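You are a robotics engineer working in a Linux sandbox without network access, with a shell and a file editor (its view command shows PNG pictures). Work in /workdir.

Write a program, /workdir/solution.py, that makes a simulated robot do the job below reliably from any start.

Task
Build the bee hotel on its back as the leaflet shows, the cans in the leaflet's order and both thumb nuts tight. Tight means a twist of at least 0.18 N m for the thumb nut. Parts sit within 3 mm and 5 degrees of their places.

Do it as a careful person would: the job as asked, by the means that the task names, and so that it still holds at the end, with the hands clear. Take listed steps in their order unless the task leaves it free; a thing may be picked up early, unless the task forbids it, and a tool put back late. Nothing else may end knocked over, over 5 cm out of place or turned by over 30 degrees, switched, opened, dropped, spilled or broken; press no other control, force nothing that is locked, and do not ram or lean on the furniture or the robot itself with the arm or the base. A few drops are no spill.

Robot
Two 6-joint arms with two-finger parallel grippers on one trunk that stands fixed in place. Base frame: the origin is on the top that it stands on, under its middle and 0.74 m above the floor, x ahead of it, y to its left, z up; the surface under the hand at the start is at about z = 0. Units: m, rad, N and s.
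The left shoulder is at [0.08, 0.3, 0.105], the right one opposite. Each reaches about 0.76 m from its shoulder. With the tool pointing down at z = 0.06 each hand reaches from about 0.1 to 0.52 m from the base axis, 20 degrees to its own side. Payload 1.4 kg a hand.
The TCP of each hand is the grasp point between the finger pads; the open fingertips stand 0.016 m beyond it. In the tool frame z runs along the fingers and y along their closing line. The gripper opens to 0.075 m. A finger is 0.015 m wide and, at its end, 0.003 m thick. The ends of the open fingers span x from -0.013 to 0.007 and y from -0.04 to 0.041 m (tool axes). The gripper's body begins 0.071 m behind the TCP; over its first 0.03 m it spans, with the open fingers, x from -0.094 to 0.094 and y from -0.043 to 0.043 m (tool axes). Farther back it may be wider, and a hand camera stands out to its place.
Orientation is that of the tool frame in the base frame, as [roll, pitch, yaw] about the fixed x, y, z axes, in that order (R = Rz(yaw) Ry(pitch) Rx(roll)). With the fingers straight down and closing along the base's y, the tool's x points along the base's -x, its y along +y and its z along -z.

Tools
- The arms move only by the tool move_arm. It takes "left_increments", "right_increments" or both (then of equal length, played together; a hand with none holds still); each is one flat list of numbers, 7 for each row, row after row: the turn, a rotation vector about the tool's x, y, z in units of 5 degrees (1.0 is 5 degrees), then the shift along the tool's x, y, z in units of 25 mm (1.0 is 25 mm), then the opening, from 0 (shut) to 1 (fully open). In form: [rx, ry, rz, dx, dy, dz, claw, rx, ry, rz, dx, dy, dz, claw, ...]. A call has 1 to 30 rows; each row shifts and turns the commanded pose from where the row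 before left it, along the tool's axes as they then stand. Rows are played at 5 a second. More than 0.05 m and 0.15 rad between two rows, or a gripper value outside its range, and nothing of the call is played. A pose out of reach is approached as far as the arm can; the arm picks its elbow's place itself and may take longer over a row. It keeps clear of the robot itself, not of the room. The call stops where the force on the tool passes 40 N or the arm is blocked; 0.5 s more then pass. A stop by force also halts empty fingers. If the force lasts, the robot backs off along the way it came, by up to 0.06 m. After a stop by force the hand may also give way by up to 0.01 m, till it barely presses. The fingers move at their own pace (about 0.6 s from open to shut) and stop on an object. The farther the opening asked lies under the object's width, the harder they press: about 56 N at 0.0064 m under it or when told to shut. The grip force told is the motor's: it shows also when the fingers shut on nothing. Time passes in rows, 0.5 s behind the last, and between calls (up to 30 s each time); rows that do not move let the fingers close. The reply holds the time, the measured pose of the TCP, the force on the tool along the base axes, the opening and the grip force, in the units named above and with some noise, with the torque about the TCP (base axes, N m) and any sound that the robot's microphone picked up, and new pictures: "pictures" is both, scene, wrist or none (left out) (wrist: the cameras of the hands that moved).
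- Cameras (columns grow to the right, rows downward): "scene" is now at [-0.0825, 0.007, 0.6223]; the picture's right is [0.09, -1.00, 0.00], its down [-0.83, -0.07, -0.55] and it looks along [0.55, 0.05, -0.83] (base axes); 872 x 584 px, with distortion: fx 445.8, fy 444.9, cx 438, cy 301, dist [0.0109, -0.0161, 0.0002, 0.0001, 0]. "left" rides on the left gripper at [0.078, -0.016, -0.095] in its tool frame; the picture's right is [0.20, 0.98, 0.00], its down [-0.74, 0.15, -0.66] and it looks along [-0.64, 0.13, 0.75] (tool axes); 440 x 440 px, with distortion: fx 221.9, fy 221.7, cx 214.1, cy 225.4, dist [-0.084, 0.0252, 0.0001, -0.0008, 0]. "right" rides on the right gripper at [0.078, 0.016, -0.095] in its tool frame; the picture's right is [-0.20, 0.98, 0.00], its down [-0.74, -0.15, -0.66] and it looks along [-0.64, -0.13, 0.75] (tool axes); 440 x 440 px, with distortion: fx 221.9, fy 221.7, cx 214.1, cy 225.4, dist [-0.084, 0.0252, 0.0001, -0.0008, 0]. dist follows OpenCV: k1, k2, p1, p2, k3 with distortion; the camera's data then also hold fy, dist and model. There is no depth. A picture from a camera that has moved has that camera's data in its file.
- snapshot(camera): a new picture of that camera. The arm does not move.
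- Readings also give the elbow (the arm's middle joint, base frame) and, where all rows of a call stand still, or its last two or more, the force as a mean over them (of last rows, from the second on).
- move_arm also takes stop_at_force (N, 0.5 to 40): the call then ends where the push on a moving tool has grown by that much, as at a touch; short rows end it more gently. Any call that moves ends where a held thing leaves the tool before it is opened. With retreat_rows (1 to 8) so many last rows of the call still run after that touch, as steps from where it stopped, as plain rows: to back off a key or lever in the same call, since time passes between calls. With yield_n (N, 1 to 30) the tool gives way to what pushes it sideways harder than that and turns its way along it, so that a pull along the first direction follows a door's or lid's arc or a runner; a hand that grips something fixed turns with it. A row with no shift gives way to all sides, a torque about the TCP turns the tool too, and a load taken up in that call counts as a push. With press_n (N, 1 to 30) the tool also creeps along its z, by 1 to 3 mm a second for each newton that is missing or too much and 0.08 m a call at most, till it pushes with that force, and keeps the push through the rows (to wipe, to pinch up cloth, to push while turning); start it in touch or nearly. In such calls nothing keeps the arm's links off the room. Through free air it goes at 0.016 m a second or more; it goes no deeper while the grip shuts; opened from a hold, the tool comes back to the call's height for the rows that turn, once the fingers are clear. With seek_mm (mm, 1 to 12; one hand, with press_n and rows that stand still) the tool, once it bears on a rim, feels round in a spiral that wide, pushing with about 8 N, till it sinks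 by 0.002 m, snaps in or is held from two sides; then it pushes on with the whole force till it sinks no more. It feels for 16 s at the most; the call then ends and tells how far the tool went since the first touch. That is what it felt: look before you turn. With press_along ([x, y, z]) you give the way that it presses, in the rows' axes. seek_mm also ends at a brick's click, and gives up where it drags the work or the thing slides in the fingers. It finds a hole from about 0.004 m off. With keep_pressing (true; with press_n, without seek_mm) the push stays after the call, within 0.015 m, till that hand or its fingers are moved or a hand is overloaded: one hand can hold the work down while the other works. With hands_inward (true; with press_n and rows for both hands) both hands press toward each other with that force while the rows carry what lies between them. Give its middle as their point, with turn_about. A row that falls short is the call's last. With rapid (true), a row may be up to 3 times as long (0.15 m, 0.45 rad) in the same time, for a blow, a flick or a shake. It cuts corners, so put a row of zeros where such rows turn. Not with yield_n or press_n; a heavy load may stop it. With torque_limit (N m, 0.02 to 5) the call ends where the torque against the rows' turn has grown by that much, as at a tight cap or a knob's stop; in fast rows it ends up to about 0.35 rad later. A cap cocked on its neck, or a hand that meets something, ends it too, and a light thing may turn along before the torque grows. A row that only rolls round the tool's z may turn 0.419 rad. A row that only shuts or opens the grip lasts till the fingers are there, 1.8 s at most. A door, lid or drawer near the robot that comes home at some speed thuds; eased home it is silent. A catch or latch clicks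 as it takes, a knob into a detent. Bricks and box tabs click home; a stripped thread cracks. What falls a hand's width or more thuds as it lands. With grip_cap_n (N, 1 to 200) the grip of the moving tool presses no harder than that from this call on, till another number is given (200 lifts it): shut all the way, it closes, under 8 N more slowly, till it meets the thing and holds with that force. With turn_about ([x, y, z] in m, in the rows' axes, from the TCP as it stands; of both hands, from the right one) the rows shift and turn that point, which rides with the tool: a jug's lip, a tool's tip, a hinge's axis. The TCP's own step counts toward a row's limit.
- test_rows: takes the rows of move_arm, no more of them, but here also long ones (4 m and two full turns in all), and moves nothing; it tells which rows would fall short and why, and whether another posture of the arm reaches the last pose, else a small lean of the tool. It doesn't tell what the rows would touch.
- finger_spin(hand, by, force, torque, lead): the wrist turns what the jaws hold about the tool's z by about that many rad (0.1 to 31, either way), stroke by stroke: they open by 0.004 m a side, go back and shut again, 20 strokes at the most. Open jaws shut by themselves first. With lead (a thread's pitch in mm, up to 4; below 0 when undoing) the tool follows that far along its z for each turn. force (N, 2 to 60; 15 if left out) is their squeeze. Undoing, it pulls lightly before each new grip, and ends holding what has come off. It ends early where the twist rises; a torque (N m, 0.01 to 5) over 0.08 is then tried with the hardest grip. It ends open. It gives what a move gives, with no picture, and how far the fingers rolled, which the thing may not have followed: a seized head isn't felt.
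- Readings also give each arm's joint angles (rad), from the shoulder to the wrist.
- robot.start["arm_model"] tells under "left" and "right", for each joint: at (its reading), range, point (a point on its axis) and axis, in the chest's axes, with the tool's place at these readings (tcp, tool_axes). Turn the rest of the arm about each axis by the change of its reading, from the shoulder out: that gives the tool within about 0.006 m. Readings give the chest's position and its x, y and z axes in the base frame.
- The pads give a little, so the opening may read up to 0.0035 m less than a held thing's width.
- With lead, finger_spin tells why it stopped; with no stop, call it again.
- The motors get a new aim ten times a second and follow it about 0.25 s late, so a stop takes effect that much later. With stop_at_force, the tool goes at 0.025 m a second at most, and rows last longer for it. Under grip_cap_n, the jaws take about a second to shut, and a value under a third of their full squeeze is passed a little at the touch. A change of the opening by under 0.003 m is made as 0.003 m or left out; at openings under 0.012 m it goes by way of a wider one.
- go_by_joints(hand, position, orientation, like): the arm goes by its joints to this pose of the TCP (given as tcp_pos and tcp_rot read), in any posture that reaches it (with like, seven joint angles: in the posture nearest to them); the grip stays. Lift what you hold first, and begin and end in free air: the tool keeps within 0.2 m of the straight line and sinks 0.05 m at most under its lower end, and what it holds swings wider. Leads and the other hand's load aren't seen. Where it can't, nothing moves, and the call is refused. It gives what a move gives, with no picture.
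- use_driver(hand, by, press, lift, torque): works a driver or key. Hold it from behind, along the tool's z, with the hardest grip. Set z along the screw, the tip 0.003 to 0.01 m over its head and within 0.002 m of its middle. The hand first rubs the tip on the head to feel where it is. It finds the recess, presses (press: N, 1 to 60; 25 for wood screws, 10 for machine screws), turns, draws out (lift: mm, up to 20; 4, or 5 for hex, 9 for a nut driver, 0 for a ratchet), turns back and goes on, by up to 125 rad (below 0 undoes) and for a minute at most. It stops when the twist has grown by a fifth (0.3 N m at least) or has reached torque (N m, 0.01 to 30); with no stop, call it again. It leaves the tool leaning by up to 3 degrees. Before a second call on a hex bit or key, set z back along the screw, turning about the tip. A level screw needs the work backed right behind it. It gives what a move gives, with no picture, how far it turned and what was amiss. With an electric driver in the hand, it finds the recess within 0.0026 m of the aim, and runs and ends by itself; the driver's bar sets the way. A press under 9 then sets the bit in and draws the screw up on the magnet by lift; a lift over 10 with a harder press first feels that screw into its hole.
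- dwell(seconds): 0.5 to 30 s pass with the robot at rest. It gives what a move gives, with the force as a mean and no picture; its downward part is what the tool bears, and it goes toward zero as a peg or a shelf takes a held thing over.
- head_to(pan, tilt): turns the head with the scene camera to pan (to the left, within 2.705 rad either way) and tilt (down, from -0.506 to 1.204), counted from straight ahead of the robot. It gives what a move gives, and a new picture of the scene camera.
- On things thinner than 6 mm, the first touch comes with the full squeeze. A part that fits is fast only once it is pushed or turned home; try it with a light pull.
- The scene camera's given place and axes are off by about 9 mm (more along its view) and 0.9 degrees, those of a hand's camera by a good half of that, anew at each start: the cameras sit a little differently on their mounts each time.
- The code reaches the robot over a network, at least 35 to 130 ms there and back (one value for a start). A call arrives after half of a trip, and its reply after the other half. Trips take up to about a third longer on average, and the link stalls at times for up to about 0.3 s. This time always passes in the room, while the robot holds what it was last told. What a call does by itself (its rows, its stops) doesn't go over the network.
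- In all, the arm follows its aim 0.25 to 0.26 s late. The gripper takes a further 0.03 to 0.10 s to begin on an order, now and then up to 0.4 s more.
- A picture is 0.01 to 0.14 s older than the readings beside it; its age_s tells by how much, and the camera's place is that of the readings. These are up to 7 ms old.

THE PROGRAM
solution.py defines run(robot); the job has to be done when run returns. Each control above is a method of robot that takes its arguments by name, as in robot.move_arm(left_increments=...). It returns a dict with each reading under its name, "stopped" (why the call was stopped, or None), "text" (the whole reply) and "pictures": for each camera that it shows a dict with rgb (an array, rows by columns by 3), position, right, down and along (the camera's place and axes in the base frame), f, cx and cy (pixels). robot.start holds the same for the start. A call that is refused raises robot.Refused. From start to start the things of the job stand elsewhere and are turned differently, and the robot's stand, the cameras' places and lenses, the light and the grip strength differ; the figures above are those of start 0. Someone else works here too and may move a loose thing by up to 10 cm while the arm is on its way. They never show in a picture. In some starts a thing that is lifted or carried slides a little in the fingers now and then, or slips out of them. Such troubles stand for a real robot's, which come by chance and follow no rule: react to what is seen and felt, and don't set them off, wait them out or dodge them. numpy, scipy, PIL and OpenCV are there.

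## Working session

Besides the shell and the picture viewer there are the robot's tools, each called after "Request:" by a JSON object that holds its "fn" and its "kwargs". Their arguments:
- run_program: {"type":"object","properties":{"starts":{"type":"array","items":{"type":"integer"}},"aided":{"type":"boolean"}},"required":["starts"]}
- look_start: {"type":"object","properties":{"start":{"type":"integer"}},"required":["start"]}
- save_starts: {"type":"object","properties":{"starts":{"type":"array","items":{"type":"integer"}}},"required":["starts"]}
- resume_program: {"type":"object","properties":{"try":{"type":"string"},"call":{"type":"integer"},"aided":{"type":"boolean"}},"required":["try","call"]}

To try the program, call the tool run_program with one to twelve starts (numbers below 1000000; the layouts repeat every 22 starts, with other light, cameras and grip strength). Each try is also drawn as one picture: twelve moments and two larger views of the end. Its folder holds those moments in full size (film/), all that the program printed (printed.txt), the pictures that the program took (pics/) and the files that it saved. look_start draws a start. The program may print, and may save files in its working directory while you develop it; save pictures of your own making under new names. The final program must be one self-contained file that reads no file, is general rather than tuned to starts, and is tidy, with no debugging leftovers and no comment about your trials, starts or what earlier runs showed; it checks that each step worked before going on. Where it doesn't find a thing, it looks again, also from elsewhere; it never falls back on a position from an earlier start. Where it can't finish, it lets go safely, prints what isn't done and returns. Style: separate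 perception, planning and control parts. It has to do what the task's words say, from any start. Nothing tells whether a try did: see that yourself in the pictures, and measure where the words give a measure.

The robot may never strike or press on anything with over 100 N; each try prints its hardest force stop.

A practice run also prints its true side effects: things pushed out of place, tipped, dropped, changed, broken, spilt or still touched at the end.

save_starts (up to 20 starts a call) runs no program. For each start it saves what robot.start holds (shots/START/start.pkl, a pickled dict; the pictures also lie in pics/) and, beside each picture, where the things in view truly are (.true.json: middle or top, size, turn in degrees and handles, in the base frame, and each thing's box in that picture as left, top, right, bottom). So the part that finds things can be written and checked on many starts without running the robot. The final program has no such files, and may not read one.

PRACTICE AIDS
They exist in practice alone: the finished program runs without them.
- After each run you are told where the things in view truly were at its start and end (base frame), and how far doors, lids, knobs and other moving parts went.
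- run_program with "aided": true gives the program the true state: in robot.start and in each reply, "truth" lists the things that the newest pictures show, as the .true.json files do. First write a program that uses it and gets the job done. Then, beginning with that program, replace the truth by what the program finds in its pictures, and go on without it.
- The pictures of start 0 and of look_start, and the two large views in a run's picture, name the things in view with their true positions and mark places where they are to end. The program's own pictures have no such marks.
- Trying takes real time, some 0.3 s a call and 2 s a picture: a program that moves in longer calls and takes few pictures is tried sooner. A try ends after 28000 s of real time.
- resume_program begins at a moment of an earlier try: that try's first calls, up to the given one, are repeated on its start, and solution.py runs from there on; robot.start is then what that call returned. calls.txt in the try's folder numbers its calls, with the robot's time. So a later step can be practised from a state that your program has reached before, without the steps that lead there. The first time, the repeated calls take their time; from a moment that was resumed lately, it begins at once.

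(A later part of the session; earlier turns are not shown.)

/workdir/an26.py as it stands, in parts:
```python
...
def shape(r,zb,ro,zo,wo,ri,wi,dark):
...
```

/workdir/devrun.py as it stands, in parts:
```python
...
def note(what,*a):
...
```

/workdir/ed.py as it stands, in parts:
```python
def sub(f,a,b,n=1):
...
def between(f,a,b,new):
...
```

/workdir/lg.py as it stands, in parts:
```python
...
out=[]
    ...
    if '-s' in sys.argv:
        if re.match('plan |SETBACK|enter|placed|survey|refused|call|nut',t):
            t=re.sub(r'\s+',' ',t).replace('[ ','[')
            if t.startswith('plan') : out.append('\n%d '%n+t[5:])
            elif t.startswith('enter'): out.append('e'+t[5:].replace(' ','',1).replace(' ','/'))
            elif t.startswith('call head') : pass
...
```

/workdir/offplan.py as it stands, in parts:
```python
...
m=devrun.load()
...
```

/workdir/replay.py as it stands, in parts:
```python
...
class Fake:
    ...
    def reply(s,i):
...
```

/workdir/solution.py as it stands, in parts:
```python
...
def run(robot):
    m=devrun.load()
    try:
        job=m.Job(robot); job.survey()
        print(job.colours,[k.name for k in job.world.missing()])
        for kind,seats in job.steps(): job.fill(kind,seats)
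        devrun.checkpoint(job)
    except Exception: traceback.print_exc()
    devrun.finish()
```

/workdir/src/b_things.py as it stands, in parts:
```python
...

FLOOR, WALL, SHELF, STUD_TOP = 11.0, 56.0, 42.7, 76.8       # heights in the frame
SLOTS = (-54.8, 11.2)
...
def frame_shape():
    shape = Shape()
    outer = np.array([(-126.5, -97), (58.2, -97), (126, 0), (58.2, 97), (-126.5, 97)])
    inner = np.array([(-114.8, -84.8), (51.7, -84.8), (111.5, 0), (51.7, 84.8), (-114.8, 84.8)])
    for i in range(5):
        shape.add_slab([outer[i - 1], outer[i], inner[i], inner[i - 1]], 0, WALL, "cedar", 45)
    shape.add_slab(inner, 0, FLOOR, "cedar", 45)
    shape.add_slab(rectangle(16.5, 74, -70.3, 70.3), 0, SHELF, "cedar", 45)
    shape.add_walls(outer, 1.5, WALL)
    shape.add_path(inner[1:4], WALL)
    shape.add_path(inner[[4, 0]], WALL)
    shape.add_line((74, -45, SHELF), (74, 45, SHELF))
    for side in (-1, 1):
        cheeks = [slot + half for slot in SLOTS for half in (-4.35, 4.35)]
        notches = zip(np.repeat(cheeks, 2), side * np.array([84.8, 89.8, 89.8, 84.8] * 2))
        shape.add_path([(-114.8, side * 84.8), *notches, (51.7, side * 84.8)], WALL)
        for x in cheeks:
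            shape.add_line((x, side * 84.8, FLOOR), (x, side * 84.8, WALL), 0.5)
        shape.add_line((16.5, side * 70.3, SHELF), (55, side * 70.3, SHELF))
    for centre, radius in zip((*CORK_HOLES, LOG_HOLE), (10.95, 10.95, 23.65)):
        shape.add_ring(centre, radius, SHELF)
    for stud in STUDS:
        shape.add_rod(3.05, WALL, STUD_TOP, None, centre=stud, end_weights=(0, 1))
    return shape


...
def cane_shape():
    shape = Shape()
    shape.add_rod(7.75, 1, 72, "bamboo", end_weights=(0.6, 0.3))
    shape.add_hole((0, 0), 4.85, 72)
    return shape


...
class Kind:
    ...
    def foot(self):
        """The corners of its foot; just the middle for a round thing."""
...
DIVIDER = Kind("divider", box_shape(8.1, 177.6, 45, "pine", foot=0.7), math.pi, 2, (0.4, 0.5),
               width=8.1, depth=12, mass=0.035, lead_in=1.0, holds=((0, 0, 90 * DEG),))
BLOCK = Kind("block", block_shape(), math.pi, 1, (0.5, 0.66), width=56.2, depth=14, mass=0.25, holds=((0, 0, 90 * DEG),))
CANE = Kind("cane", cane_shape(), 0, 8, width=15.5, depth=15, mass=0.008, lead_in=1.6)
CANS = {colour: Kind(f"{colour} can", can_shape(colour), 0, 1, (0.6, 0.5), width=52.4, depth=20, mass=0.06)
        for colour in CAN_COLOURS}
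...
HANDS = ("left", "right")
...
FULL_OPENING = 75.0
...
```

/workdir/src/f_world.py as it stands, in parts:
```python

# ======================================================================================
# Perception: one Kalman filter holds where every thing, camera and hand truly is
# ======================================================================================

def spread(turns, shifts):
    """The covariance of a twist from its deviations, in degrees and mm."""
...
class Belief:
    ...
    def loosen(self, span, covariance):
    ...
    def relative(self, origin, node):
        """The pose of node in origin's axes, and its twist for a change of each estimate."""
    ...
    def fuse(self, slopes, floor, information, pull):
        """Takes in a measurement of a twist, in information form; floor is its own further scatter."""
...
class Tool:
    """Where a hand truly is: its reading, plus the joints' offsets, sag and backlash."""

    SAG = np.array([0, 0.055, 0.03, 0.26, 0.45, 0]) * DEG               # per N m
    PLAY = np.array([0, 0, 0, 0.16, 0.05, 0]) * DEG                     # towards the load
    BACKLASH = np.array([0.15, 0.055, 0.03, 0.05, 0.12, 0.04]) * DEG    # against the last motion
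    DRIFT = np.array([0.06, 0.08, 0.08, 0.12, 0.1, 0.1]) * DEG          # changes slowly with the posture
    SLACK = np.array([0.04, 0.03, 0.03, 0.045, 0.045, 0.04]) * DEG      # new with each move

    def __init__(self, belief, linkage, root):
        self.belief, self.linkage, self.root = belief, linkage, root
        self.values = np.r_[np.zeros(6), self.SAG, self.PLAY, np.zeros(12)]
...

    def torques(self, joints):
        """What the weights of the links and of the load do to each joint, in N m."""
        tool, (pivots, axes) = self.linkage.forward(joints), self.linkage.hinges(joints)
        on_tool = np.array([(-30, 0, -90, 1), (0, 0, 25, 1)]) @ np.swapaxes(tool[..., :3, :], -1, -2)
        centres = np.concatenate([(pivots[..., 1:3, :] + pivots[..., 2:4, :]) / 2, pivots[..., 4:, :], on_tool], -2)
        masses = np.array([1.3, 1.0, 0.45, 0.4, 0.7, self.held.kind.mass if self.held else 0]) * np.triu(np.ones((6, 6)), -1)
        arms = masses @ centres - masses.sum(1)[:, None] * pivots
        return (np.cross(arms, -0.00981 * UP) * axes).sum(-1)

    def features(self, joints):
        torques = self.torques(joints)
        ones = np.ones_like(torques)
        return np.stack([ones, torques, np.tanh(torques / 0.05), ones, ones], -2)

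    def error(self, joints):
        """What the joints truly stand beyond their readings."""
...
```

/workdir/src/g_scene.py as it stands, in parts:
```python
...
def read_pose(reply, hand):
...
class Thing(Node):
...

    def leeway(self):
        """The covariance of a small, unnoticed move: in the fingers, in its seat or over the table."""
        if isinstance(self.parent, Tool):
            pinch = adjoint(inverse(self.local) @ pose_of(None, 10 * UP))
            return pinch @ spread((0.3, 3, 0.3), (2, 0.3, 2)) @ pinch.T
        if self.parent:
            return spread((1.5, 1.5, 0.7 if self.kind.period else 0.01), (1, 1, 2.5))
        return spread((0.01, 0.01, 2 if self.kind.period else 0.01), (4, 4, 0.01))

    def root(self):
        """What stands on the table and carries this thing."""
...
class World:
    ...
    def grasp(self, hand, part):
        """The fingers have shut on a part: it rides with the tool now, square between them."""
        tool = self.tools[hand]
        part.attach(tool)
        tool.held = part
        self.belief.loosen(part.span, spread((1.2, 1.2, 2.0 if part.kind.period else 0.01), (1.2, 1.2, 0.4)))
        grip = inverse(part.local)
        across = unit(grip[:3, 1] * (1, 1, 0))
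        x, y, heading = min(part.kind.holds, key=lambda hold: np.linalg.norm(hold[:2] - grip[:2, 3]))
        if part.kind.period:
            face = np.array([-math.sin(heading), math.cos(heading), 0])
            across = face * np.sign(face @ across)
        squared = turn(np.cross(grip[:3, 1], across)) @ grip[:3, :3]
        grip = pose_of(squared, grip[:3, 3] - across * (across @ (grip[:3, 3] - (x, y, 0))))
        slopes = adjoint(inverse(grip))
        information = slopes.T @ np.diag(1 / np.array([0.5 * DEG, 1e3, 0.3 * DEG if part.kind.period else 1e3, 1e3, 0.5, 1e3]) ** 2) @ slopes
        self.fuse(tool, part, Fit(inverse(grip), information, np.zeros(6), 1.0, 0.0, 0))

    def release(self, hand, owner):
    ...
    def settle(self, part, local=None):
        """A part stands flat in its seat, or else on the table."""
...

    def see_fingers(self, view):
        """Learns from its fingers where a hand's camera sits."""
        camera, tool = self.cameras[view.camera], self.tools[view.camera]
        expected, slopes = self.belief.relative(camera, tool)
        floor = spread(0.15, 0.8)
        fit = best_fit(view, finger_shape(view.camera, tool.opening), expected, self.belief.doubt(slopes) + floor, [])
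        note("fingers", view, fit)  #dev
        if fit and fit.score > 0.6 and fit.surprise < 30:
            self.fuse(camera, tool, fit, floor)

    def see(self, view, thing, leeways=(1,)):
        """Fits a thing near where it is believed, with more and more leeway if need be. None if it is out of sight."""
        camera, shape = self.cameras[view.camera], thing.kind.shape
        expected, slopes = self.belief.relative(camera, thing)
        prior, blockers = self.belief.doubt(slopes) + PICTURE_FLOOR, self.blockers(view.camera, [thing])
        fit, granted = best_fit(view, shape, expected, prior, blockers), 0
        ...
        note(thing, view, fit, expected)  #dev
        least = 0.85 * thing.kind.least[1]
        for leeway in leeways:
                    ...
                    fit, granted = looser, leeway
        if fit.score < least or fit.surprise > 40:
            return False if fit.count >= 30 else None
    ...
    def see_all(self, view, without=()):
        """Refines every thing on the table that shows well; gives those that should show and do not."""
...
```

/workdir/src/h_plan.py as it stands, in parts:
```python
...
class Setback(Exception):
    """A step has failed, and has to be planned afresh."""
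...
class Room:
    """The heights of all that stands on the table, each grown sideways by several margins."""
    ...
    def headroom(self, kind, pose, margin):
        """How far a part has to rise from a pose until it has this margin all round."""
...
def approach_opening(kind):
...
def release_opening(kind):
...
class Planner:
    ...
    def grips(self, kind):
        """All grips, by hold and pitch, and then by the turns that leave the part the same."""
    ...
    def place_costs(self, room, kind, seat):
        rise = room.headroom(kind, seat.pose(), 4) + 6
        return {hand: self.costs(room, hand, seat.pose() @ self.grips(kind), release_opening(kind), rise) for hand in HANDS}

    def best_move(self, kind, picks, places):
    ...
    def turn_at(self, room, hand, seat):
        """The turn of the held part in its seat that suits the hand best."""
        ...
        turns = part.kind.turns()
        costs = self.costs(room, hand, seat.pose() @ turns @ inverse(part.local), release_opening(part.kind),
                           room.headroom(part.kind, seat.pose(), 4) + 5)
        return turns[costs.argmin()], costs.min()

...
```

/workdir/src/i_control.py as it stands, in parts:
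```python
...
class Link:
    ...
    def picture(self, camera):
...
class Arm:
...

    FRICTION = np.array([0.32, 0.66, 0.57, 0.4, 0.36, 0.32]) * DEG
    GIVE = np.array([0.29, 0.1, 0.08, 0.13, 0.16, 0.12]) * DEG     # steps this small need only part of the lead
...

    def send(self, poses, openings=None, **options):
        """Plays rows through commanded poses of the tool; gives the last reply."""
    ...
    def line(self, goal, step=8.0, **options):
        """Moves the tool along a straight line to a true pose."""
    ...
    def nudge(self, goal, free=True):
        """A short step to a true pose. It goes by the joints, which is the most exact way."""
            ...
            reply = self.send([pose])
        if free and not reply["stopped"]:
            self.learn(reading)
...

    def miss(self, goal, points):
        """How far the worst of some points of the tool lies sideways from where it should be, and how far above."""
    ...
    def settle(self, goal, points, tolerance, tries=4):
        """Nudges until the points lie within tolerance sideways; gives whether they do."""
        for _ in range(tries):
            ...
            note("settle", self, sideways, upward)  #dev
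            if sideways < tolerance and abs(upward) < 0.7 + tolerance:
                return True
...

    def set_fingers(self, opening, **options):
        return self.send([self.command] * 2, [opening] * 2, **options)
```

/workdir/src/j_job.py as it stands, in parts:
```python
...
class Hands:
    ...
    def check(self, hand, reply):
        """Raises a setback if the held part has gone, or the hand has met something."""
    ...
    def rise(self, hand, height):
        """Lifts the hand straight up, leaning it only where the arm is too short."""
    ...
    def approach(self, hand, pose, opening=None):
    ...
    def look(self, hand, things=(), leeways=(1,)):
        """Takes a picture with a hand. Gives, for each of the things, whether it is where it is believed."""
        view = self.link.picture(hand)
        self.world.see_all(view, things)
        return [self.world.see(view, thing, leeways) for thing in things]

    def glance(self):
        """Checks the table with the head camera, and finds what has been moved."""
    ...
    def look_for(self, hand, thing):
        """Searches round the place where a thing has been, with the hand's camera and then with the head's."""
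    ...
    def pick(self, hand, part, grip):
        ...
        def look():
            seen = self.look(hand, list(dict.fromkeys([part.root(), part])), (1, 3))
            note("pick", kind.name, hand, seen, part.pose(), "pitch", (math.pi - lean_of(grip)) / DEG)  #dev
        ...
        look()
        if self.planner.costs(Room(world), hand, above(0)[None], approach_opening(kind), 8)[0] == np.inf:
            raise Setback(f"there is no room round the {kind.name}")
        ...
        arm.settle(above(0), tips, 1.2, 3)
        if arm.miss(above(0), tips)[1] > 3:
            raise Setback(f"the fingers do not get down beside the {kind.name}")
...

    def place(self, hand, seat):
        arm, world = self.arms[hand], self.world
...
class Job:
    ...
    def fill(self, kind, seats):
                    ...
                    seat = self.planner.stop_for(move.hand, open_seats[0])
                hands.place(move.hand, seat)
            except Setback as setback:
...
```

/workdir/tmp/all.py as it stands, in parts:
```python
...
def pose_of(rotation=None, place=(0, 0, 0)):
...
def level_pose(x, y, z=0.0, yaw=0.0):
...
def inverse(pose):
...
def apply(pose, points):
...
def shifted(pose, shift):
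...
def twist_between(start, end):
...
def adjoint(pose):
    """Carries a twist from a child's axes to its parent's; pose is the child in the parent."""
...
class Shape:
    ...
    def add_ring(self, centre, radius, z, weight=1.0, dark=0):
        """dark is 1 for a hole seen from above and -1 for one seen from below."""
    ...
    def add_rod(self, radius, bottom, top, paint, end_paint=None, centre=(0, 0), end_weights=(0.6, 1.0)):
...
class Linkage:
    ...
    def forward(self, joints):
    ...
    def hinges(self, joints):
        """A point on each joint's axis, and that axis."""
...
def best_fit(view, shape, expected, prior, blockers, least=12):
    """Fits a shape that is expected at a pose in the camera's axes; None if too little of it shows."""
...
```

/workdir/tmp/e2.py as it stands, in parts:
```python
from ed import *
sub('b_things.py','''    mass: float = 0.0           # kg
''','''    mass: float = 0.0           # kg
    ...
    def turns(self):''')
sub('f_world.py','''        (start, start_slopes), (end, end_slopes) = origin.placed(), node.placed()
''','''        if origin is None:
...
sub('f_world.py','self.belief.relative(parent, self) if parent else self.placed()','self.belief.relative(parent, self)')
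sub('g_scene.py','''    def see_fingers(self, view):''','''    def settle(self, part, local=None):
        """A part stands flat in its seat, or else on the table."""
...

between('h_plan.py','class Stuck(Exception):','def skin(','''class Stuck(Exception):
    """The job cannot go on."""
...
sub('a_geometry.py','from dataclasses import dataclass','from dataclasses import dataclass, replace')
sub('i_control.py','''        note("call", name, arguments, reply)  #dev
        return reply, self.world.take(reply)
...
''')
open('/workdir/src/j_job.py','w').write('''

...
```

```bash
cd /workdir; cat > tmp/e3.py <<'EOF'
from ed import *
sub('b_things.py','= 11.0, 56.0, 42.7','= 10.0, 56.0, 42.7')
between('b_things.py','    shape.add_rod(7.75, 1, 72','    return shape','''    shape.add_rod(7.88, 1.2, 72, "bamboo", end_weights=(1, 0))
    shape.add_ring((0, 0), 7.4, 71.6)
    shape.add_ring((0, 0), 4.85, 72, 0.25, dark=1)
''')
sub('b_things.py','width=8.1, depth=12,','width=8.1, depth=11.5,')
sub('b_things.py','width=15.5, depth=15','width=15.7, depth=15')
sub('b_things.py','(0.6, 0.5), width=52.4','(0.45, 0.58), width=52.4')
between('f_world.py','    def torques(self','    def features(self','''    def torques(self, joints, links=1.0):
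        """What the weights of the links and of the load do to each joint, in N m."""
        tool, (pivots, axes) = self.linkage.forward(joints), self.linkage.hinges(joints)
        on_tool = np.array([(-30, 0, -90, 1), (0, 0, 25, 1)]) @ np.swapaxes(tool[..., :3, :], -1, -2)
        centres = np.concatenate([(pivots[..., 1:3, :] + pivots[..., 2:4, :]) / 2, pivots[..., 4:, :], on_tool], -2)
        masses = np.r_[links * self.MASSES, self.load()] * np.triu(np.ones((6, 6)), -1)
        arms = masses @ centres - masses.sum(1)[:, None] * pivots
        return (np.cross(arms, -0.00981 * UP) * axes).sum(-1)

    def load(self):
        return self.held.kind.mass if self.held else 0.0

''')
sub('f_world.py','''    SAG = np.array''','''    MASSES = np.array([1.3, 1.0, 0.45, 0.4, 0.7])                       # kg, from the upper arm to the gripper
    SAG = np.array''')
between('i_control.py','    FRICTION = np.array','    def send(self','''    FRICTION = np.array([0.31, 0.32, 0.66, 0.38, 0.44, 0.31]) * DEG
    RUBBING = np.array([0, 0.06, 0, 0, 0, 0]) * DEG                 # more friction per N m
    GIVE = np.array([0.2, 0.17, 0.23, 0.21, 0.24, 0.13]) * DEG      # steps this small need only part of the lead
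    DROOP = np.array([0, 0.07, 0.14, 0.04, 0, 0]) * DEG
    SOFTNESS = np.array([0, 0.5, 0.5, 2, 2, 0]) * DEG               # per N m of a load

    def __init__(self, link, hand, start):
        self.link, self.hand, self.tool = link, hand, link.world.tools[hand]
        self.command, self.opening = read_pose(start, hand), FULL_OPENING
        self.bias, self.touching = np.zeros(6), False

    def commands_for(self, path):
        """The joint commands that bring the arm through true joint postures, and the readings to expect."""
        tool, readings = self.tool, path - self.tool.error(path)
        steps, lag = np.diff(np.vstack([tool.reading, readings]), axis=0), tool.lag
        for reading, step in zip(readings, steps):
            lag = np.clip(lag - 2 * step, -tool.BACKLASH, tool.BACKLASH)
            reading += tool.lag - lag
        steps = np.diff(np.vstack([tool.reading, readings]), axis=0)
        lead = (self.FRICTION + self.RUBBING * np.abs(tool.torques(path))) * np.tanh(steps / self.GIVE)
        commands = readings + lead + self.bias - self.DROOP - self.SOFTNESS * tool.torques(path, 0.0)
        return np.clip(commands, tool.linkage.low + 0.003, tool.linkage.high - 0.003), readings

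    def learn(self, wanted):
        """Shifts later commands by some of what the last one fell short."""
        short = wanted - self.tool.reading
        gain = np.interp(np.abs(short), (0.3 * DEG, 0.8 * DEG), (0.08, 0.5))
        self.bias = np.clip(0.95 * self.bias + gain * short, -0.7 * DEG, 0.7 * DEG)

''')
between('i_control.py','        if free and not reply["stopped"]:','    def miss(self','''        short = self.tool.pose()[2, 3] - goal[2, 3]
        self.touching = reply[f"{self.hand}_contact_force"][2] + 9.81 * self.tool.load() > 4 and short > 0.8
        if free and not self.touching and not reply["stopped"]:
            self.learn(reading)
        note("follow", self, reading - start, reading - self.tool.reading)  #dev
        return reply

''')
between('i_control.py','''            if sideways < tolerance and abs(upward)''','    def set_fingers','''            if self.touching or (sideways < tolerance and abs(upward) < 1.2 + tolerance):
                return True
        return False

''')
sub('i_control.py','"""Nudges until the points lie within tolerance sideways; gives whether they do."""','"""Nudges until the points lie within tolerance sideways or the tool touches; gives whether that came about."""')
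sub('g_scene.py','''        self.belief.loosen(part.span, spread((1.2, 1.2, 2.0 if part.kind.period else 0.01), (1.2, 1.2, 0.4)))
''','''        self.belief.loosen(part.span, part.at_pinch(spread((1.2, 1.0, 2.0 if part.kind.period else 0.01), (0.6, 1.5, 0.4))))
''')
sub('g_scene.py','''            pinch = adjoint(inverse(self.local) @ pose_of(None, 10 * UP))
            return pinch @ spread((0.3, 3, 0.3), (2, 0.3, 2)) @ pinch.T
''','''            return self.at_pinch(spread((0.3, 3, 0.3), (1.5, 0.3, 2)))
''')
sub('g_scene.py','''    def leeway(self):''','''    def at_pinch(self, covariance):
        """A held thing's covariance, from one that is given at the fingertips in the tool's axes."""
        slopes = adjoint(inverse(self.local) @ pose_of(None, 10 * UP))
        return slopes @ covariance @ slopes.T

    def leeway(self):''')
between('g_scene.py','        least = 0.85 * thing.kind.least[1]','        if fit.score < least or','''        least = min(0.85 * thing.kind.least[1], 0.47)
        for leeway in leeways:
            if fit.count >= 30 and (fit.score < 0.62 or fit.surprise > 20):
                looser = best_fit(view, shape, expected, prior + leeway ** 2 * thing.leeway(), blockers, 30)
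                note(thing, view, looser, expected, "loose", leeway)  #dev
                gain = -0.01 if fit.surprise > 25 else 0.1 + 0.02 * leeway
                if looser and looser.score > max(least + 0.08, fit.score + gain):
                    fit, granted = looser, leeway
''')
sub('g_scene.py','''    def see_fingers(self, view):''','''    def touch(self, part, owner, point, height):
        """A point of a held part has met something at this height in its owner's axes."""
        self.belief.loosen(part.span, 0.5 * part.leeway())
        pose, slopes = self.belief.relative(owner, part)
        slope = np.r_[np.cross(point, pose[2, :3]), pose[2, :3]] / 0.7
        miss = (height - apply(pose, point)[2]) / 0.7
        self.belief.fuse(slopes, np.zeros((6, 6)), np.outer(slope, slope), slope * miss)

    def see_fingers(self, view):''')
sub('h_plan.py','''        return {hand: self.costs(room, hand, seat.pose() @ self.grips(kind), release_opening(kind), rise) for hand in HANDS}
''','''        poses = shifted(seat.pose(), 1.5 * UP) @ self.grips(kind)
        return {hand: self.costs(room, hand, poses, release_opening(kind), rise) for hand in HANDS}
''')
sub('h_plan.py','''        costs = self.costs(room, hand, seat.pose() @ turns @ inverse(part.local), release_opening(part.kind),
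                           room.headroom(part.kind, seat.pose(), 4) + 5)
''','''        poses = shifted(seat.pose(), 4 * UP) @ turns @ inverse(part.local)
        costs = self.costs(room, hand, poses, release_opening(part.kind) - 2, room.headroom(part.kind, seat.pose(), 4) + 1)
''')
sub('j_job.py','''        view = self.link.picture(hand)
        self.world.see_all(view, things)
        return [self.world.see(view, thing, leeways) for thing in things]
''','''        view = self.link.picture(hand)
        things = list(dict.fromkeys(things))
        self.world.see_all(view, things)
        return [self.world.see(view, thing, leeways) for thing in things]
''')
sub('j_job.py','self.look(hand, list(dict.fromkeys([part.root(), part])), (1, 3))','self.look(hand, [part.root(), part], (1, 3))')
sub('j_job.py','''        if self.planner.costs(Room(world), hand, above(0)[None], approach_opening(kind), 8)[0] == np.inf:''','''        if self.planner.costs(Room(world), hand, above(2.5)[None], approach_opening(kind) - 2, 8)[0] == np.inf:''')
sub('j_job.py','''        if arm.miss(above(0), tips)[1] > 3:''','''        if arm.miss(above(0), tips)[1] > 0.35 * kind.depth:''')
between('j_job.py','    def place(self, hand, seat):','\n# ======================================================================================\n# The job','''
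class Placing:
    """Brings the part that a hand holds into a seat."""

    def __init__(self, hands, hand, seat):
        self.hands, self.world, self.hand, self.seat = hands, hands.world, hand, seat
        self.arm = hands.arms[hand]
        self.part, room = self.arm.tool.held, Room(self.world)
        self.kind = self.part.kind
        self.twist = hands.planner.turn_at(room, hand, seat)[0]
        self.clear = max(room.headroom(self.kind, seat.pose(), 6), seat.depth)
        self.anchors = [seat.owner.root(), seat.owner] if seat.owner else []
        self.offset = np.eye(4)

    def above(self, height):
        """The tool's pose that holds the part so high over its seat."""
        return shifted(self.seat.pose() @ self.offset @ self.twist @ inverse(self.part.local), height * UP)

    def heights(self):
        """Of the corners of the part's foot, over its seat."""
        return apply(inverse(self.seat.pose()) @ self.part.pose(), self.kind.foot)[:, 2]

    def aim(self, height, tolerance, tries=3):
        return self.arm.settle(self.above(height), apply(self.part.local, self.kind.foot), tolerance, tries)

    def step_to(self, height):
        self.hands.check(self.hand, self.arm.nudge(self.above(height), free=False))

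    def look(self):
        self.world.belief.loosen(self.part.span, 0.004 * self.part.leeway())
        *seen, _ = self.hands.look(self.hand, [*self.anchors, self.part], (1, 3))
        if False in seen and True not in seen:
            self.hands.rise(self.hand, max(5, self.clear + 15 - self.heights().min()))
            self.hands.look_for(self.hand, self.anchors[0])

    def arrive(self):
        note("place", self.kind.name, self.seat.pose(), "clear", self.clear)  #dev
        self.hands.approach(self.hand, self.above(self.clear + 16))
        self.look()
        if self.hands.planner.turn_at(Room(self.world), self.hand, self.seat)[1] == np.inf:
            raise Setback(f"the {self.kind.name} does not go in with this grip")
        self.aim(self.clear + 10, 1.5, 4)
        if self.clear > self.seat.depth + 4 and not self.arm.touching:
            self.look()
            self.hands.check(self.hand, self.arm.line(self.above(self.seat.depth + 10)))

    def line_up(self):
        """Holds the part just over the rim."""
        for _ in range(2):
            self.look()
            if self.aim(self.seat.depth + 3.5, 0.3 + 0.35 * self.kind.lead_in):
                break

    def lower(self):
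        """Goes down in steps for as long as the part slides in; gives whether it has got home."""
        height = self.seat.depth
        for step in (4.5, 6.5, 11, 12, 12, 12):
            if self.arm.touching or height == 0:
                break
            height = max(0.0, height - step)
            self.step_to(height)
            if self.kind.period and step < 5:
                self.look()
            note("  enter", self.arm.miss(self.above(0), apply(self.part.local, self.kind.foot))[0], self.heights().max() - height)  #dev
            if self.heights().max() > height + 3.5:
                break
        return self.heights().max() < min(6.0, max(self.seat.depth - 3, 6.0))

    def back_out(self):
        """Lifts the part off whatever stopped it, and learns from the height at which that was."""
        heights, rim = self.heights(), self.seat.depth
        note("  blocked", heights.min() - rim, heights.max() - rim)  #dev
        if self.arm.touching and 1 < heights.min() - rim < 9:
            self.world.touch(self.part, self.seat.owner, self.kind.foot[heights.argmin()], self.seat.local[2, 3] + rim)
        self.hands.rise(self.hand, max(4, rim + 8 - self.heights().min()))
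        self.arm.touching = False

    def insert(self):
        for attempt in range(12):
            scatter = self.hands.dice.normal(size=3) * self.kind.lead_in * min(0.2 * attempt, 0.8)
            self.offset = level_pose(*scatter[:2], 0, scatter[2] / 100)
            self.line_up()
            if self.lower():
                return
            self.back_out()
        raise Setback(f"the {self.kind.name} does not go in")

    def let_go(self):
        """Sets the part down till the seat bears it, and takes the hand away."""
        for push in (2, 4.5, 7):
            if not self.arm.touching:
                self.step_to(-push)
        note("  down", self.heights().min(), self.heights().max())  #dev
        self.arm.nudge(shifted(self.arm.tool.pose(), 0.3 * UP), free=False)
        self.arm.set_fingers(release_opening(self.kind))
        self.world.release(self.hand, self.seat.owner)
        if not self.seat.owner:
            self.world.settle(self.part)
        self.hands.check(self.hand, self.hands.rise(self.hand, self.kind.depth + 18))

    def verify(self):
        seat, part = self.seat, self.part
        seen = self.hands.look(self.hand, [*self.anchors, part], (1, 3))
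        note("placed", seen, twist_between(seat.pose() @ self.twist, part.pose()) / np.r_[DEG, DEG, DEG, 1, 1, 1])  #dev
        if seat.owner:
            offsets = apply(part.local, self.kind.foot) - apply(seat.local @ self.twist, self.kind.foot)
            if np.abs(offsets).max() > (3.0 if self.kind.period else 5.0):
                raise Setback(f"the {self.kind.name} does not sit right")
            self.world.settle(part, seat.local @ self.twist)
            seat.part, part.fitted = part, True

    def run(self):
        self.arrive()
        self.insert()
        self.let_go()
        self.verify()

''')
sub('j_job.py','hands.place(move.hand, seat)','Placing(hands, move.hand, seat).run()')
EOF
PYTHONPATH=. python3 tmp/e3.py; python3 - <<'EOF'
s=open('/workdir/lg.py').read()
s=s.replace("'plan |SETBACK|enter|placed","'plan |SETBACK|blocked|down|placed").replace("elif t.startswith('enter'): out.append('e'+t[5:].replace(' ','',1).replace(' ','/'))","elif t.startswith(('blocked','down')): out.append(t[0].upper()+'/'.join('%.1f'%float(x) for x in t.split()[1:]))\n            elif t.startswith('placed'): out.append(re.sub(r'(\\.\\d)\\d',r'\\1',t[7:].replace('True','T').replace('False','F').replace('None','N').replace(', ','')))")
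open('/workdir/lg.py','w').write(s)
s=open('/workdir/solution.py').read().replace("traceback.print_exc()","print(traceback.format_exc(-2,False)[-500:])")
open('/workdir/solution.py','w').write(s)
EOF
python3 offplan.py 014_start1
```

```text
014_start1 divid: l1/12 l1/6 | block: l1/12 | cane: r2/24 r2/18 r1/18 r1/18 r1/12 r1/12 r1/18 r1/18 | blue : l3/12 | yello: l5/18 | red c: r6/35 | cork: r1/6 l1/6 | log: r3/12 | roof: r4/0* r1/12 t3
```

Request:
{"fn": "run_program", "kwargs": {"starts": [6,1,7]}}

```text
start 6: the program ran to its end; ended at 817 s after 829 calls; force stops 0; side effects: bh cork1 is still touched; picture: runs/015_start6/film.png
truly, at the start (base frame, m): bee hotel frame middle [0.298, 0.262, 0.039], turned -90.0 degrees; divider board middle [0.427, 0.468, 0.031], turned -93.0 degrees; divider board middle [0.479, 0.466, 0.031], turned -93.0 degrees; cane block middle [0.326, 0.489, 0.031], turned -95.0 degrees; bamboo cane middle [0.312, 0.027, 0.042], turned -88.0 degrees; bamboo cane middle [0.354, 0.029, 0.042], turned -88.0 degrees; bamboo cane middle [0.314, -0.017, 0.042], turned -88.0 degrees; bamboo cane middle [0.356, -0.015, 0.042], turned -88.0 degrees; bamboo cane middle [0.316, -0.061, 0.042], turned -88.0 degrees; bamboo cane middle [0.358, -0.059, 0.042], turned -88.0 degrees; bamboo cane middle [0.318, -0.105, 0.042], turned -88.0 degrees; bamboo cane middle [0.36, -0.103, 0.042], turned -88.0 degrees; nesting can middle [0.099, 0.096, 0.036], turned -177.0 degrees; nesting can middle [0.195, 0.607, 0.036], turned -20.0 degrees; nesting can middle [0.183, 0.423, 0.036], turned -116.0 degrees; drilled log middle [0.231, -0.06, 0.027], turned -122.0 degrees
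truly, at the end (base frame, m): bee hotel frame middle [0.298, 0.262, 0.039], turned -90.0 degrees; divider board middle [0.309, 0.263, 0.033], turned 90.0 degrees; divider board middle [0.243, 0.263, 0.033], turned -90.0 degrees; cane block middle [0.275, 0.262, 0.041], turned 90.0 degrees; bamboo cane middle [0.288, 0.242, 0.068], turned -30.0 degrees; bamboo cane middle [0.288, 0.2, 0.068], turned -75.0 degrees; bamboo cane middle [0.289, 0.325, 0.068], turned -30.0 degrees; bamboo cane middle [0.262, 0.325, 0.068], turned -45.0 degrees; bamboo cane middle [0.288, 0.284, 0.068], turned -30.0 degrees; bamboo cane middle [0.261, 0.283, 0.068], turned -30.0 degrees; bamboo cane middle [0.261, 0.2, 0.068], turned -30.0 degrees; bamboo cane middle [0.261, 0.241, 0.068], turned -46.0 degrees; nesting can middle [0.21, 0.317, 0.046], turned 34.0 degrees; nesting can middle [0.21, 0.263, 0.046], turned -139.0 degrees; nesting can middle [0.211, 0.208, 0.046], turned 64.0 degrees; drilled log middle [0.231, -0.06, 0.027], turned -122.0 degrees
['blue', 'yellow', 'red'] []
Trying again: the cork does not go in.
Trying again: the cork does not go in.
Trying again: the cork does not go in.
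Trying again: the cork does not go in.
Trying again: the cork does not go in.
Trying again: the cork does not go in.
Traceback (most recent call last):
  File "solution.py", line 9, in run
    for kind,seats in job.steps(): job.fill(kind,seats)
                                   ~~~~~~~~^^^^^^^^^^^^
  File "/workdir/runs/015_start6/all.py", line 2078, in fill
    raise Stuck(str(setback))
devsrc.Stuck: the cork does not go in

calls 829 clock 817.2 real 772 cpu 49

start 1: the program ran to its end; ended at 1147 s after 1196 calls; force stops 0; side effects: bh cork0 is still touched; picture: runs/015_start1/film.png
truly, at the start (base frame, m): bee hotel frame middle [0.384, 0.003, 0.039], turned -90.0 degrees; divider board middle [0.439, 0.261, 0.031], turned -77.0 degrees; divider board middle [0.49, 0.272, 0.031], turned -77.0 degrees; cane block middle [0.337, 0.219, 0.031], turned 111.0 degrees; bamboo cane middle [0.303, -0.155, 0.042], turned -96.0 degrees; bamboo cane middle [0.345, -0.159, 0.042], turned -96.0 degrees; bamboo cane middle [0.299, -0.199, 0.042], turned -96.0 degrees; bamboo cane middle [0.34, -0.203, 0.042], turned -96.0 degrees; bamboo cane middle [0.294, -0.242, 0.042], turned -96.0 degrees; bamboo cane middle [0.336, -0.247, 0.042], turned -96.0 degrees; bamboo cane middle [0.29, -0.286, 0.042], turned -96.0 degrees; bamboo cane middle [0.332, -0.29, 0.042], turned -96.0 degrees; nesting can middle [0.167, 0.122, 0.036], turned -86.0 degrees; nesting can middle [0.27, 0.385, 0.036], turned 106.0 degrees; nesting can middle [0.076, 0.139, 0.036], turned -121.0 degrees; drilled log middle [0.307, -0.418, 0.027], turned -72.0 degrees
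truly, at the end (base frame, m): bee hotel frame middle [0.383, 0.003, 0.039], turned -91.0 degrees; divider board middle [0.329, 0.002, 0.033], turned -90.0 degrees; cane block middle [0.361, 0.003, 0.041], turned 90.0 degrees; bamboo cane middle [0.347, -0.018, 0.068], turned -76.0 degrees; bamboo cane middle [0.374, 0.023, 0.068], turned -76.0 degrees; bamboo cane middle [0.347, 0.066, 0.068], turned -61.0 degrees; bamboo cane middle [0.374, -0.06, 0.068], turned -75.0 degrees; bamboo cane middle [0.347, 0.024, 0.068], turned -75.0 degrees; bamboo cane middle [0.375, 0.067, 0.068], turned -60.0 degrees; bamboo cane middle [0.374, -0.018, 0.068], turned -31.0 degrees; bamboo cane middle [0.346, -0.06, 0.068], turned -60.0 degrees; nesting can middle [0.297, 0.061, 0.046], turned -177.0 degrees; nesting can middle [0.296, 0.004, 0.046], turned 30.0 degrees; nesting can middle [0.295, -0.054, 0.046], turned -135.0 degrees; drilled log middle [0.307, -0.418, 0.027], turned -72.0 degrees; drilled cork middle [0.414, -0.054, 0.073], turned 61.0 degrees
['blue', 'yellow', 'red'] []
Trying again: the divider does not go in.
Trying again: the divider does not sit right.
Trying again: the divider does not sit right.
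Trying again: the cork does not go in.
Trying again: the cork does not go in.
Trying again: the cork does not go in.
Trying again: the cork does not go in.
Trying again: the cork does not go in.
Trying again: the cork does not go in.
Traceback (most recent call last):
  File "solution.py", line 9, in run
    for kind,seats in job.steps(): job.fill(kind,seats)
                                   ~~~~~~~~^^^^^^^^^^^^
  File "/workdir/runs/015_start1/all.py", line 2078, in fill
    raise Stuck(str(setback))
devsrc.Stuck: the cork does not go in

calls 1196 clock 1146.6 real 1064 cpu 73

start 7: the program ran to its end; ended at 526 s after 508 calls; force stops 0; side effects: none; picture: runs/015_start7/film.png
truly, at the start (base frame, m): bee hotel frame middle [0.375, 0.21, 0.039], turned -90.0 degrees; divider board middle [0.382, 0.453, 0.031], turned -112.0 degrees; divider board middle [0.43, 0.433, 0.031], turned -112.0 degrees; cane block middle [0.256, 0.551, 0.031], turned 86.0 degrees; bamboo cane middle [0.297, 0.028, 0.042], turned -93.0 degrees; bamboo cane middle [0.339, 0.026, 0.042], turned -93.0 degrees; bamboo cane middle [0.295, -0.016, 0.042], turned -93.0 degrees; bamboo cane middle [0.337, -0.018, 0.042], turned -93.0 degrees; bamboo cane middle [0.293, -0.06, 0.042], turned -93.0 degrees; bamboo cane middle [0.335, -0.062, 0.042], turned -93.0 degrees; bamboo cane middle [0.29, -0.104, 0.042], turned -93.0 degrees; bamboo cane middle [0.332, -0.106, 0.042], turned -93.0 degrees; nesting can middle [0.169, 0.225, 0.036], turned 9.0 degrees; nesting can middle [0.4, 0.606, 0.036], turned -158.0 degrees; drilled log middle [0.131, 0.086, 0.027], turned 55.0 degrees; drilled cork middle [0.33, 0.081, 0.023], turned -76.0 degrees
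truly, at the end (base frame, m): bee hotel frame middle [0.375, 0.21, 0.039], turned -90.0 degrees; divider board middle [0.386, 0.211, 0.033], turned 90.0 degrees; divider board middle [0.32, 0.21, 0.033], turned 90.0 degrees; cane block middle [0.352, 0.211, 0.041], turned -90.0 degrees; bamboo cane middle [0.366, 0.148, 0.068], turned -75.0 degrees; bamboo cane middle [0.365, 0.232, 0.068], turned -120.0 degrees; bamboo cane middle [0.338, 0.232, 0.068], turned -60.0 degrees; bamboo cane middle [0.365, 0.19, 0.068], turned -60.0 degrees; bamboo cane middle [0.339, 0.274, 0.068], turned -30.0 degrees; bamboo cane middle [0.365, 0.273, 0.068], turned -45.0 degrees; bamboo cane middle [0.338, 0.19, 0.068], turned -45.0 degrees; bamboo cane middle [0.339, 0.147, 0.068], turned -60.0 degrees; nesting can middle [0.287, 0.265, 0.046], turned -6.0 degrees; nesting can middle [0.287, 0.211, 0.046], turned 112.0 degrees; nesting can middle [0.148, 0.358, 0.036], turned -99.0 degrees; drilled log middle [0.131, 0.086, 0.027], turned 55.0 degrees
['blue', 'yellow', 'red'] []
Trying again: the fingers do not get down beside the red can.
Trying again: the fingers do not get down beside the red can.
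Trying again: the fingers do not get down beside the red can.
Trying again: the fingers do not get down beside the red can.
Trying again: the fingers do not get down beside the red can.
Traceback (most recent call last):
  File "solution.py", line 9, in run
    for kind,seats in job.steps(): job.fill(kind,seats)
                                   ~~~~~~~~^^^^^^^^^^^^
  File "/workdir/runs/015_start7/all.py", line 2078, in fill
    raise Stuck(str(setback))
devsrc.Stuck: the fingers do not get down beside the red can

calls 493 clock 526.0 real 456 cpu 53
```

```bash
cd /workdir && ls && ls src runs && wc -l src/*.py && cat solution.py && cat devrun.py
```

```text
__pycache__
an1.py
an10.py
an11.py
an12.py
an13.py
an14.py
an15.py
an16.py
an17.py
an18.py
an19.py
an2.py
an20.py
an21.py
an22.py
an23.py
an24.py
an25.py
an26.py
an27.py
an28.py
an29.py
an3.py
an4.py
an5.py
an6.py
an7.py
an8.py
an9.py
ba.py
crop.py
dev.py
devrun.py
ed.py
kin.py
lg.py
models_dev.py
mont.py
mv.py
off.py
offplan.py
ortho.py
pics
plot.py
replay.py
runs
shots
solution.py
src
start0
t1.py
t2.py
tmp
zoom.py
runs:
003_start0
004_start0
004_start1
004_start2
005_start0
005_start1
005_start10
006_start0
007_start0
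008_start0
009_start0
010_start0
011_start0
012_start0
012_start2
013_start0
013_start1
013_start10
013_start2
013_start3
013_start4
013_start5
013_start6
013_start7
013_start8
013_start9
014_start1
014_start6
014_start7
015_start1
015_start6
015_start7

src:
a_geometry.py
b_shape.py
b_things.py
c_linkage.py
d_view.py
e_search.py
f_world.py
g_scene.py
h_plan.py
i_control.py
j_job.py
   140 src/a_geometry.py
   113 src/b_shape.py
   232 src/b_things.py
    78 src/c_linkage.py
   225 src/d_view.py
    79 src/e_search.py
   172 src/f_world.py
   296 src/g_scene.py
   294 src/h_plan.py
   138 src/i_control.py
   325 src/j_job.py
  2092 total
import sys; sys.path.insert(0,'/workdir')
import devrun, traceback, pickle
from devrun import note,L,ps,np
def run(robot):
    m=devrun.load()
    try:
        job=m.Job(robot); job.survey()
        print(job.colours,[k.name for k in job.world.missing()])
        for kind,seats in job.steps(): job.fill(kind,seats)
        devrun.checkpoint(job)
    except Exception: print(traceback.format_exc(-2,False)[-500:])
    devrun.finish()
"""Development harness: runs src/ with logging."""
import glob,os,sys,time,pickle,traceback
import numpy as np, cv2
cv2.setNumThreads(1)
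np.set_printoptions(precision=2,suppress=True,linewidth=220)
G={}
class Log:
    def __init__(s): s.f=None; s.calls=0; s.clock=0; s.t0=time.time(); s.view=None; s.im=None; s.n=0; s.world=None; s.tag=''; s.record=[]
    def w(s,*a):
        if s.f is None: s.f=open('log.txt','a')
        print('%4d %6.1f'%(s.calls,s.clock),*a,file=s.f,flush=True)
    def canvas(s,view):
        if view is not s.view:
            s.flush(); s.view=view; s.n+=1; s.name='ov/%03d_%s.jpg'%(s.calls,view.camera); s.s=2 if view.camera!='scene' else 1.5
            s.im=cv2.resize((255*(view.rgb[:,:,::-1]/255.)**.75).astype(np.uint8),None,fx=s.s,fy=s.s,interpolation=cv2.INTER_CUBIC)
            if os.path.exists(s.name): s.im=cv2.imread(s.name)
        return s.im
    def flush(s):
        if s.im is not None: os.makedirs('ov',exist_ok=True); cv2.imwrite(s.name,s.im,[1,88]); s.im=None; s.view=None
    def dots(s,view,shape,pose,col,bl=()):
        im=s.canvas(view); o=G['Outline'](view,shape,pose,list(bl))
        for p in view.project(G['apply'](pose,o.points)): cv2.circle(im,tuple(np.round(((p+.5)*s.s-.5)*16).astype(int).tolist()),12,col,-1,cv2.LINE_AA,4)
L=Log()
def tw(t): return '[%s | %s]'%(' '.join('%.2f'%x for x in np.degrees(t[:3])),' '.join('%.1f'%x for x in t[3:]))
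def ps(P): return '(%.1f %.1f %.1f y%.1f l%.1f)'%(*P[:3,3],np.degrees(G['yaw_of'](P)),np.degrees(G['lean_of'](P)))
def note(what,*a):
    if isinstance(what,G['Thing']):
        view,fit,exp=a[:3]
        if fit is None: return L.w('   see',what.kind.name,None,*a[3:])
        L.w('   see',view.camera,what.kind.name,'%.2f s%.0f n%d'%(fit.score,fit.surprise,fit.count),tw(G['twist_between'](exp,fit.pose)),*a[3:])
        L.dots(view,what.kind.shape,fit.pose,(0,255,0) if fit.score>=.85*what.kind.least[1] else (0,0,255),L.world.blockers(view.camera,[what]))
    elif what=='fingers':
        view,fit=a; L.w('   fingers',view.camera,fit and '%.2f s%.0f'%(fit.score,fit.surprise))
        if fit: L.dots(view,G['finger_shape'](view.camera,L.world.tools[view.camera].opening),fit.pose,(255,255,0))
    elif what=='sightings':
        if a[2]: L.w('   sightings',a[0].camera,a[1].name,' '.join('%.2f/%.2f@%d,%d'%(x.colour,x.fit.score,*x.pose[:2,3]) for x in sorted(a[2],key=lambda x:-x.merit)[:3]))
    elif what=='adopt':
        L.w('  adopt',a[1].kind.name,ps(a[1].pose()),'merit %.2f'%a[2].merit); L.dots(a[0],a[1].kind.shape,a[2].fit.pose,(255,0,255))
    elif what=='call':
        name,args,r=a; L.calls+=1; L.clock=r.get('clock',L.clock); L.flush()
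        L.record.append((name,args,{k:v for k,v in r.items() if k not in('pictures','text')}))
        if name not in('snapshot',):
            h=args.get('hand') or ('left' if 'left_increments' in args else 'right' if 'right_increments' in args else None)
            short={k:(len(v)//7 if 'increments' in k else v) for k,v in args.items()}
            odd={k:v for k,v in r.items() if not any(x in k for x in('tcp_','contact_force','_torque','gripper_','joint angles','elbow','mean force','chest','head pan','joints allow','pictures','text','clock','truth')) and v is not None}
            if odd or name not in('move_arm','go_by_joints') or (len(short)>1 and name=='move_arm'): L.w('  call',name,short,odd,*([r[h+'_contact_force'],r[h+'_torque'],r[h+'_gripper_width']] if h and h+'_torque' in r else []))
        L.last=r
    elif what=='follow':
        arm=a[0]; L.w('     mv',arm.hand[0],'d',np.degrees(a[1]),'err',np.degrees(a[2]),'bias',np.degrees(arm.bias),'F',L.last.get(arm.hand+'_contact_force'))
    elif what=='settle': L.w('    settle %.2f %.2f'%a[1:])
    elif what=='order': L.w('  order',a[1])
    elif what=='world': L.world=a[0]
    elif what=='checkpoint': checkpoint(*a)
    else: L.w(what,*[ps(x) if isinstance(x,np.ndarray) and x.shape==(4,4) else ('%.2f'%x if isinstance(x,float) else np.array(x) if isinstance(x,tuple) else x) for x in a])
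def kinds(m): return {k.name:k for k in [*m.ON_THE_TABLE,m.DIVIDER,m.CANE]}
def save(obj,name,robot=None):
    m=sys.modules['devsrc']
    class P(pickle.Pickler):
        def persistent_id(s,o):
            if isinstance(o,m.Kind): return o.name
            if robot is not None and o is robot: return 'robot'
            if isinstance(o,m.View): return 'view'
    P(open(name,'wb')).dump(obj)
def restore(name,robot=None):
    m=sys.modules['devsrc']; K=kinds(m)
    class U(pickle.Unpickler):
        def persistent_load(s,i): return robot if i=='robot' else K.get(i)
    return U(open(name,'rb')).load()
def checkpoint(job):
    os.makedirs('cp',exist_ok=True); save(job,'cp/%d.pkl'%L.calls,job.link.robot); L.w('checkpoint')
def resume(robot,run,call):
    job=restore('/workdir/runs/%s/cp/%d.pkl'%(run,call),robot); L.world=job.world; L.calls=call; return job
def load(path=None):
    G['note']=note; G['__name__']='devsrc'
    import types; m=types.ModuleType('devsrc'); sys.modules['devsrc']=m
    src=''.join(open(f).read() for f in sorted(glob.glob('/workdir/src/*.py')))
    if path: src=open(path).read()
    open('all.py','w').write(src); m.note=note
    exec(compile(src,os.path.abspath('all.py'),'exec'),m.__dict__); G.update(m.__dict__); return m
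def finish():
    L.flush(); pickle.dump(L.record,open('record.pkl','wb')); print('calls',L.calls,'clock',L.clock,'real %.0f'%(time.time()-L.t0),'cpu %.0f'%time.process_time())
```

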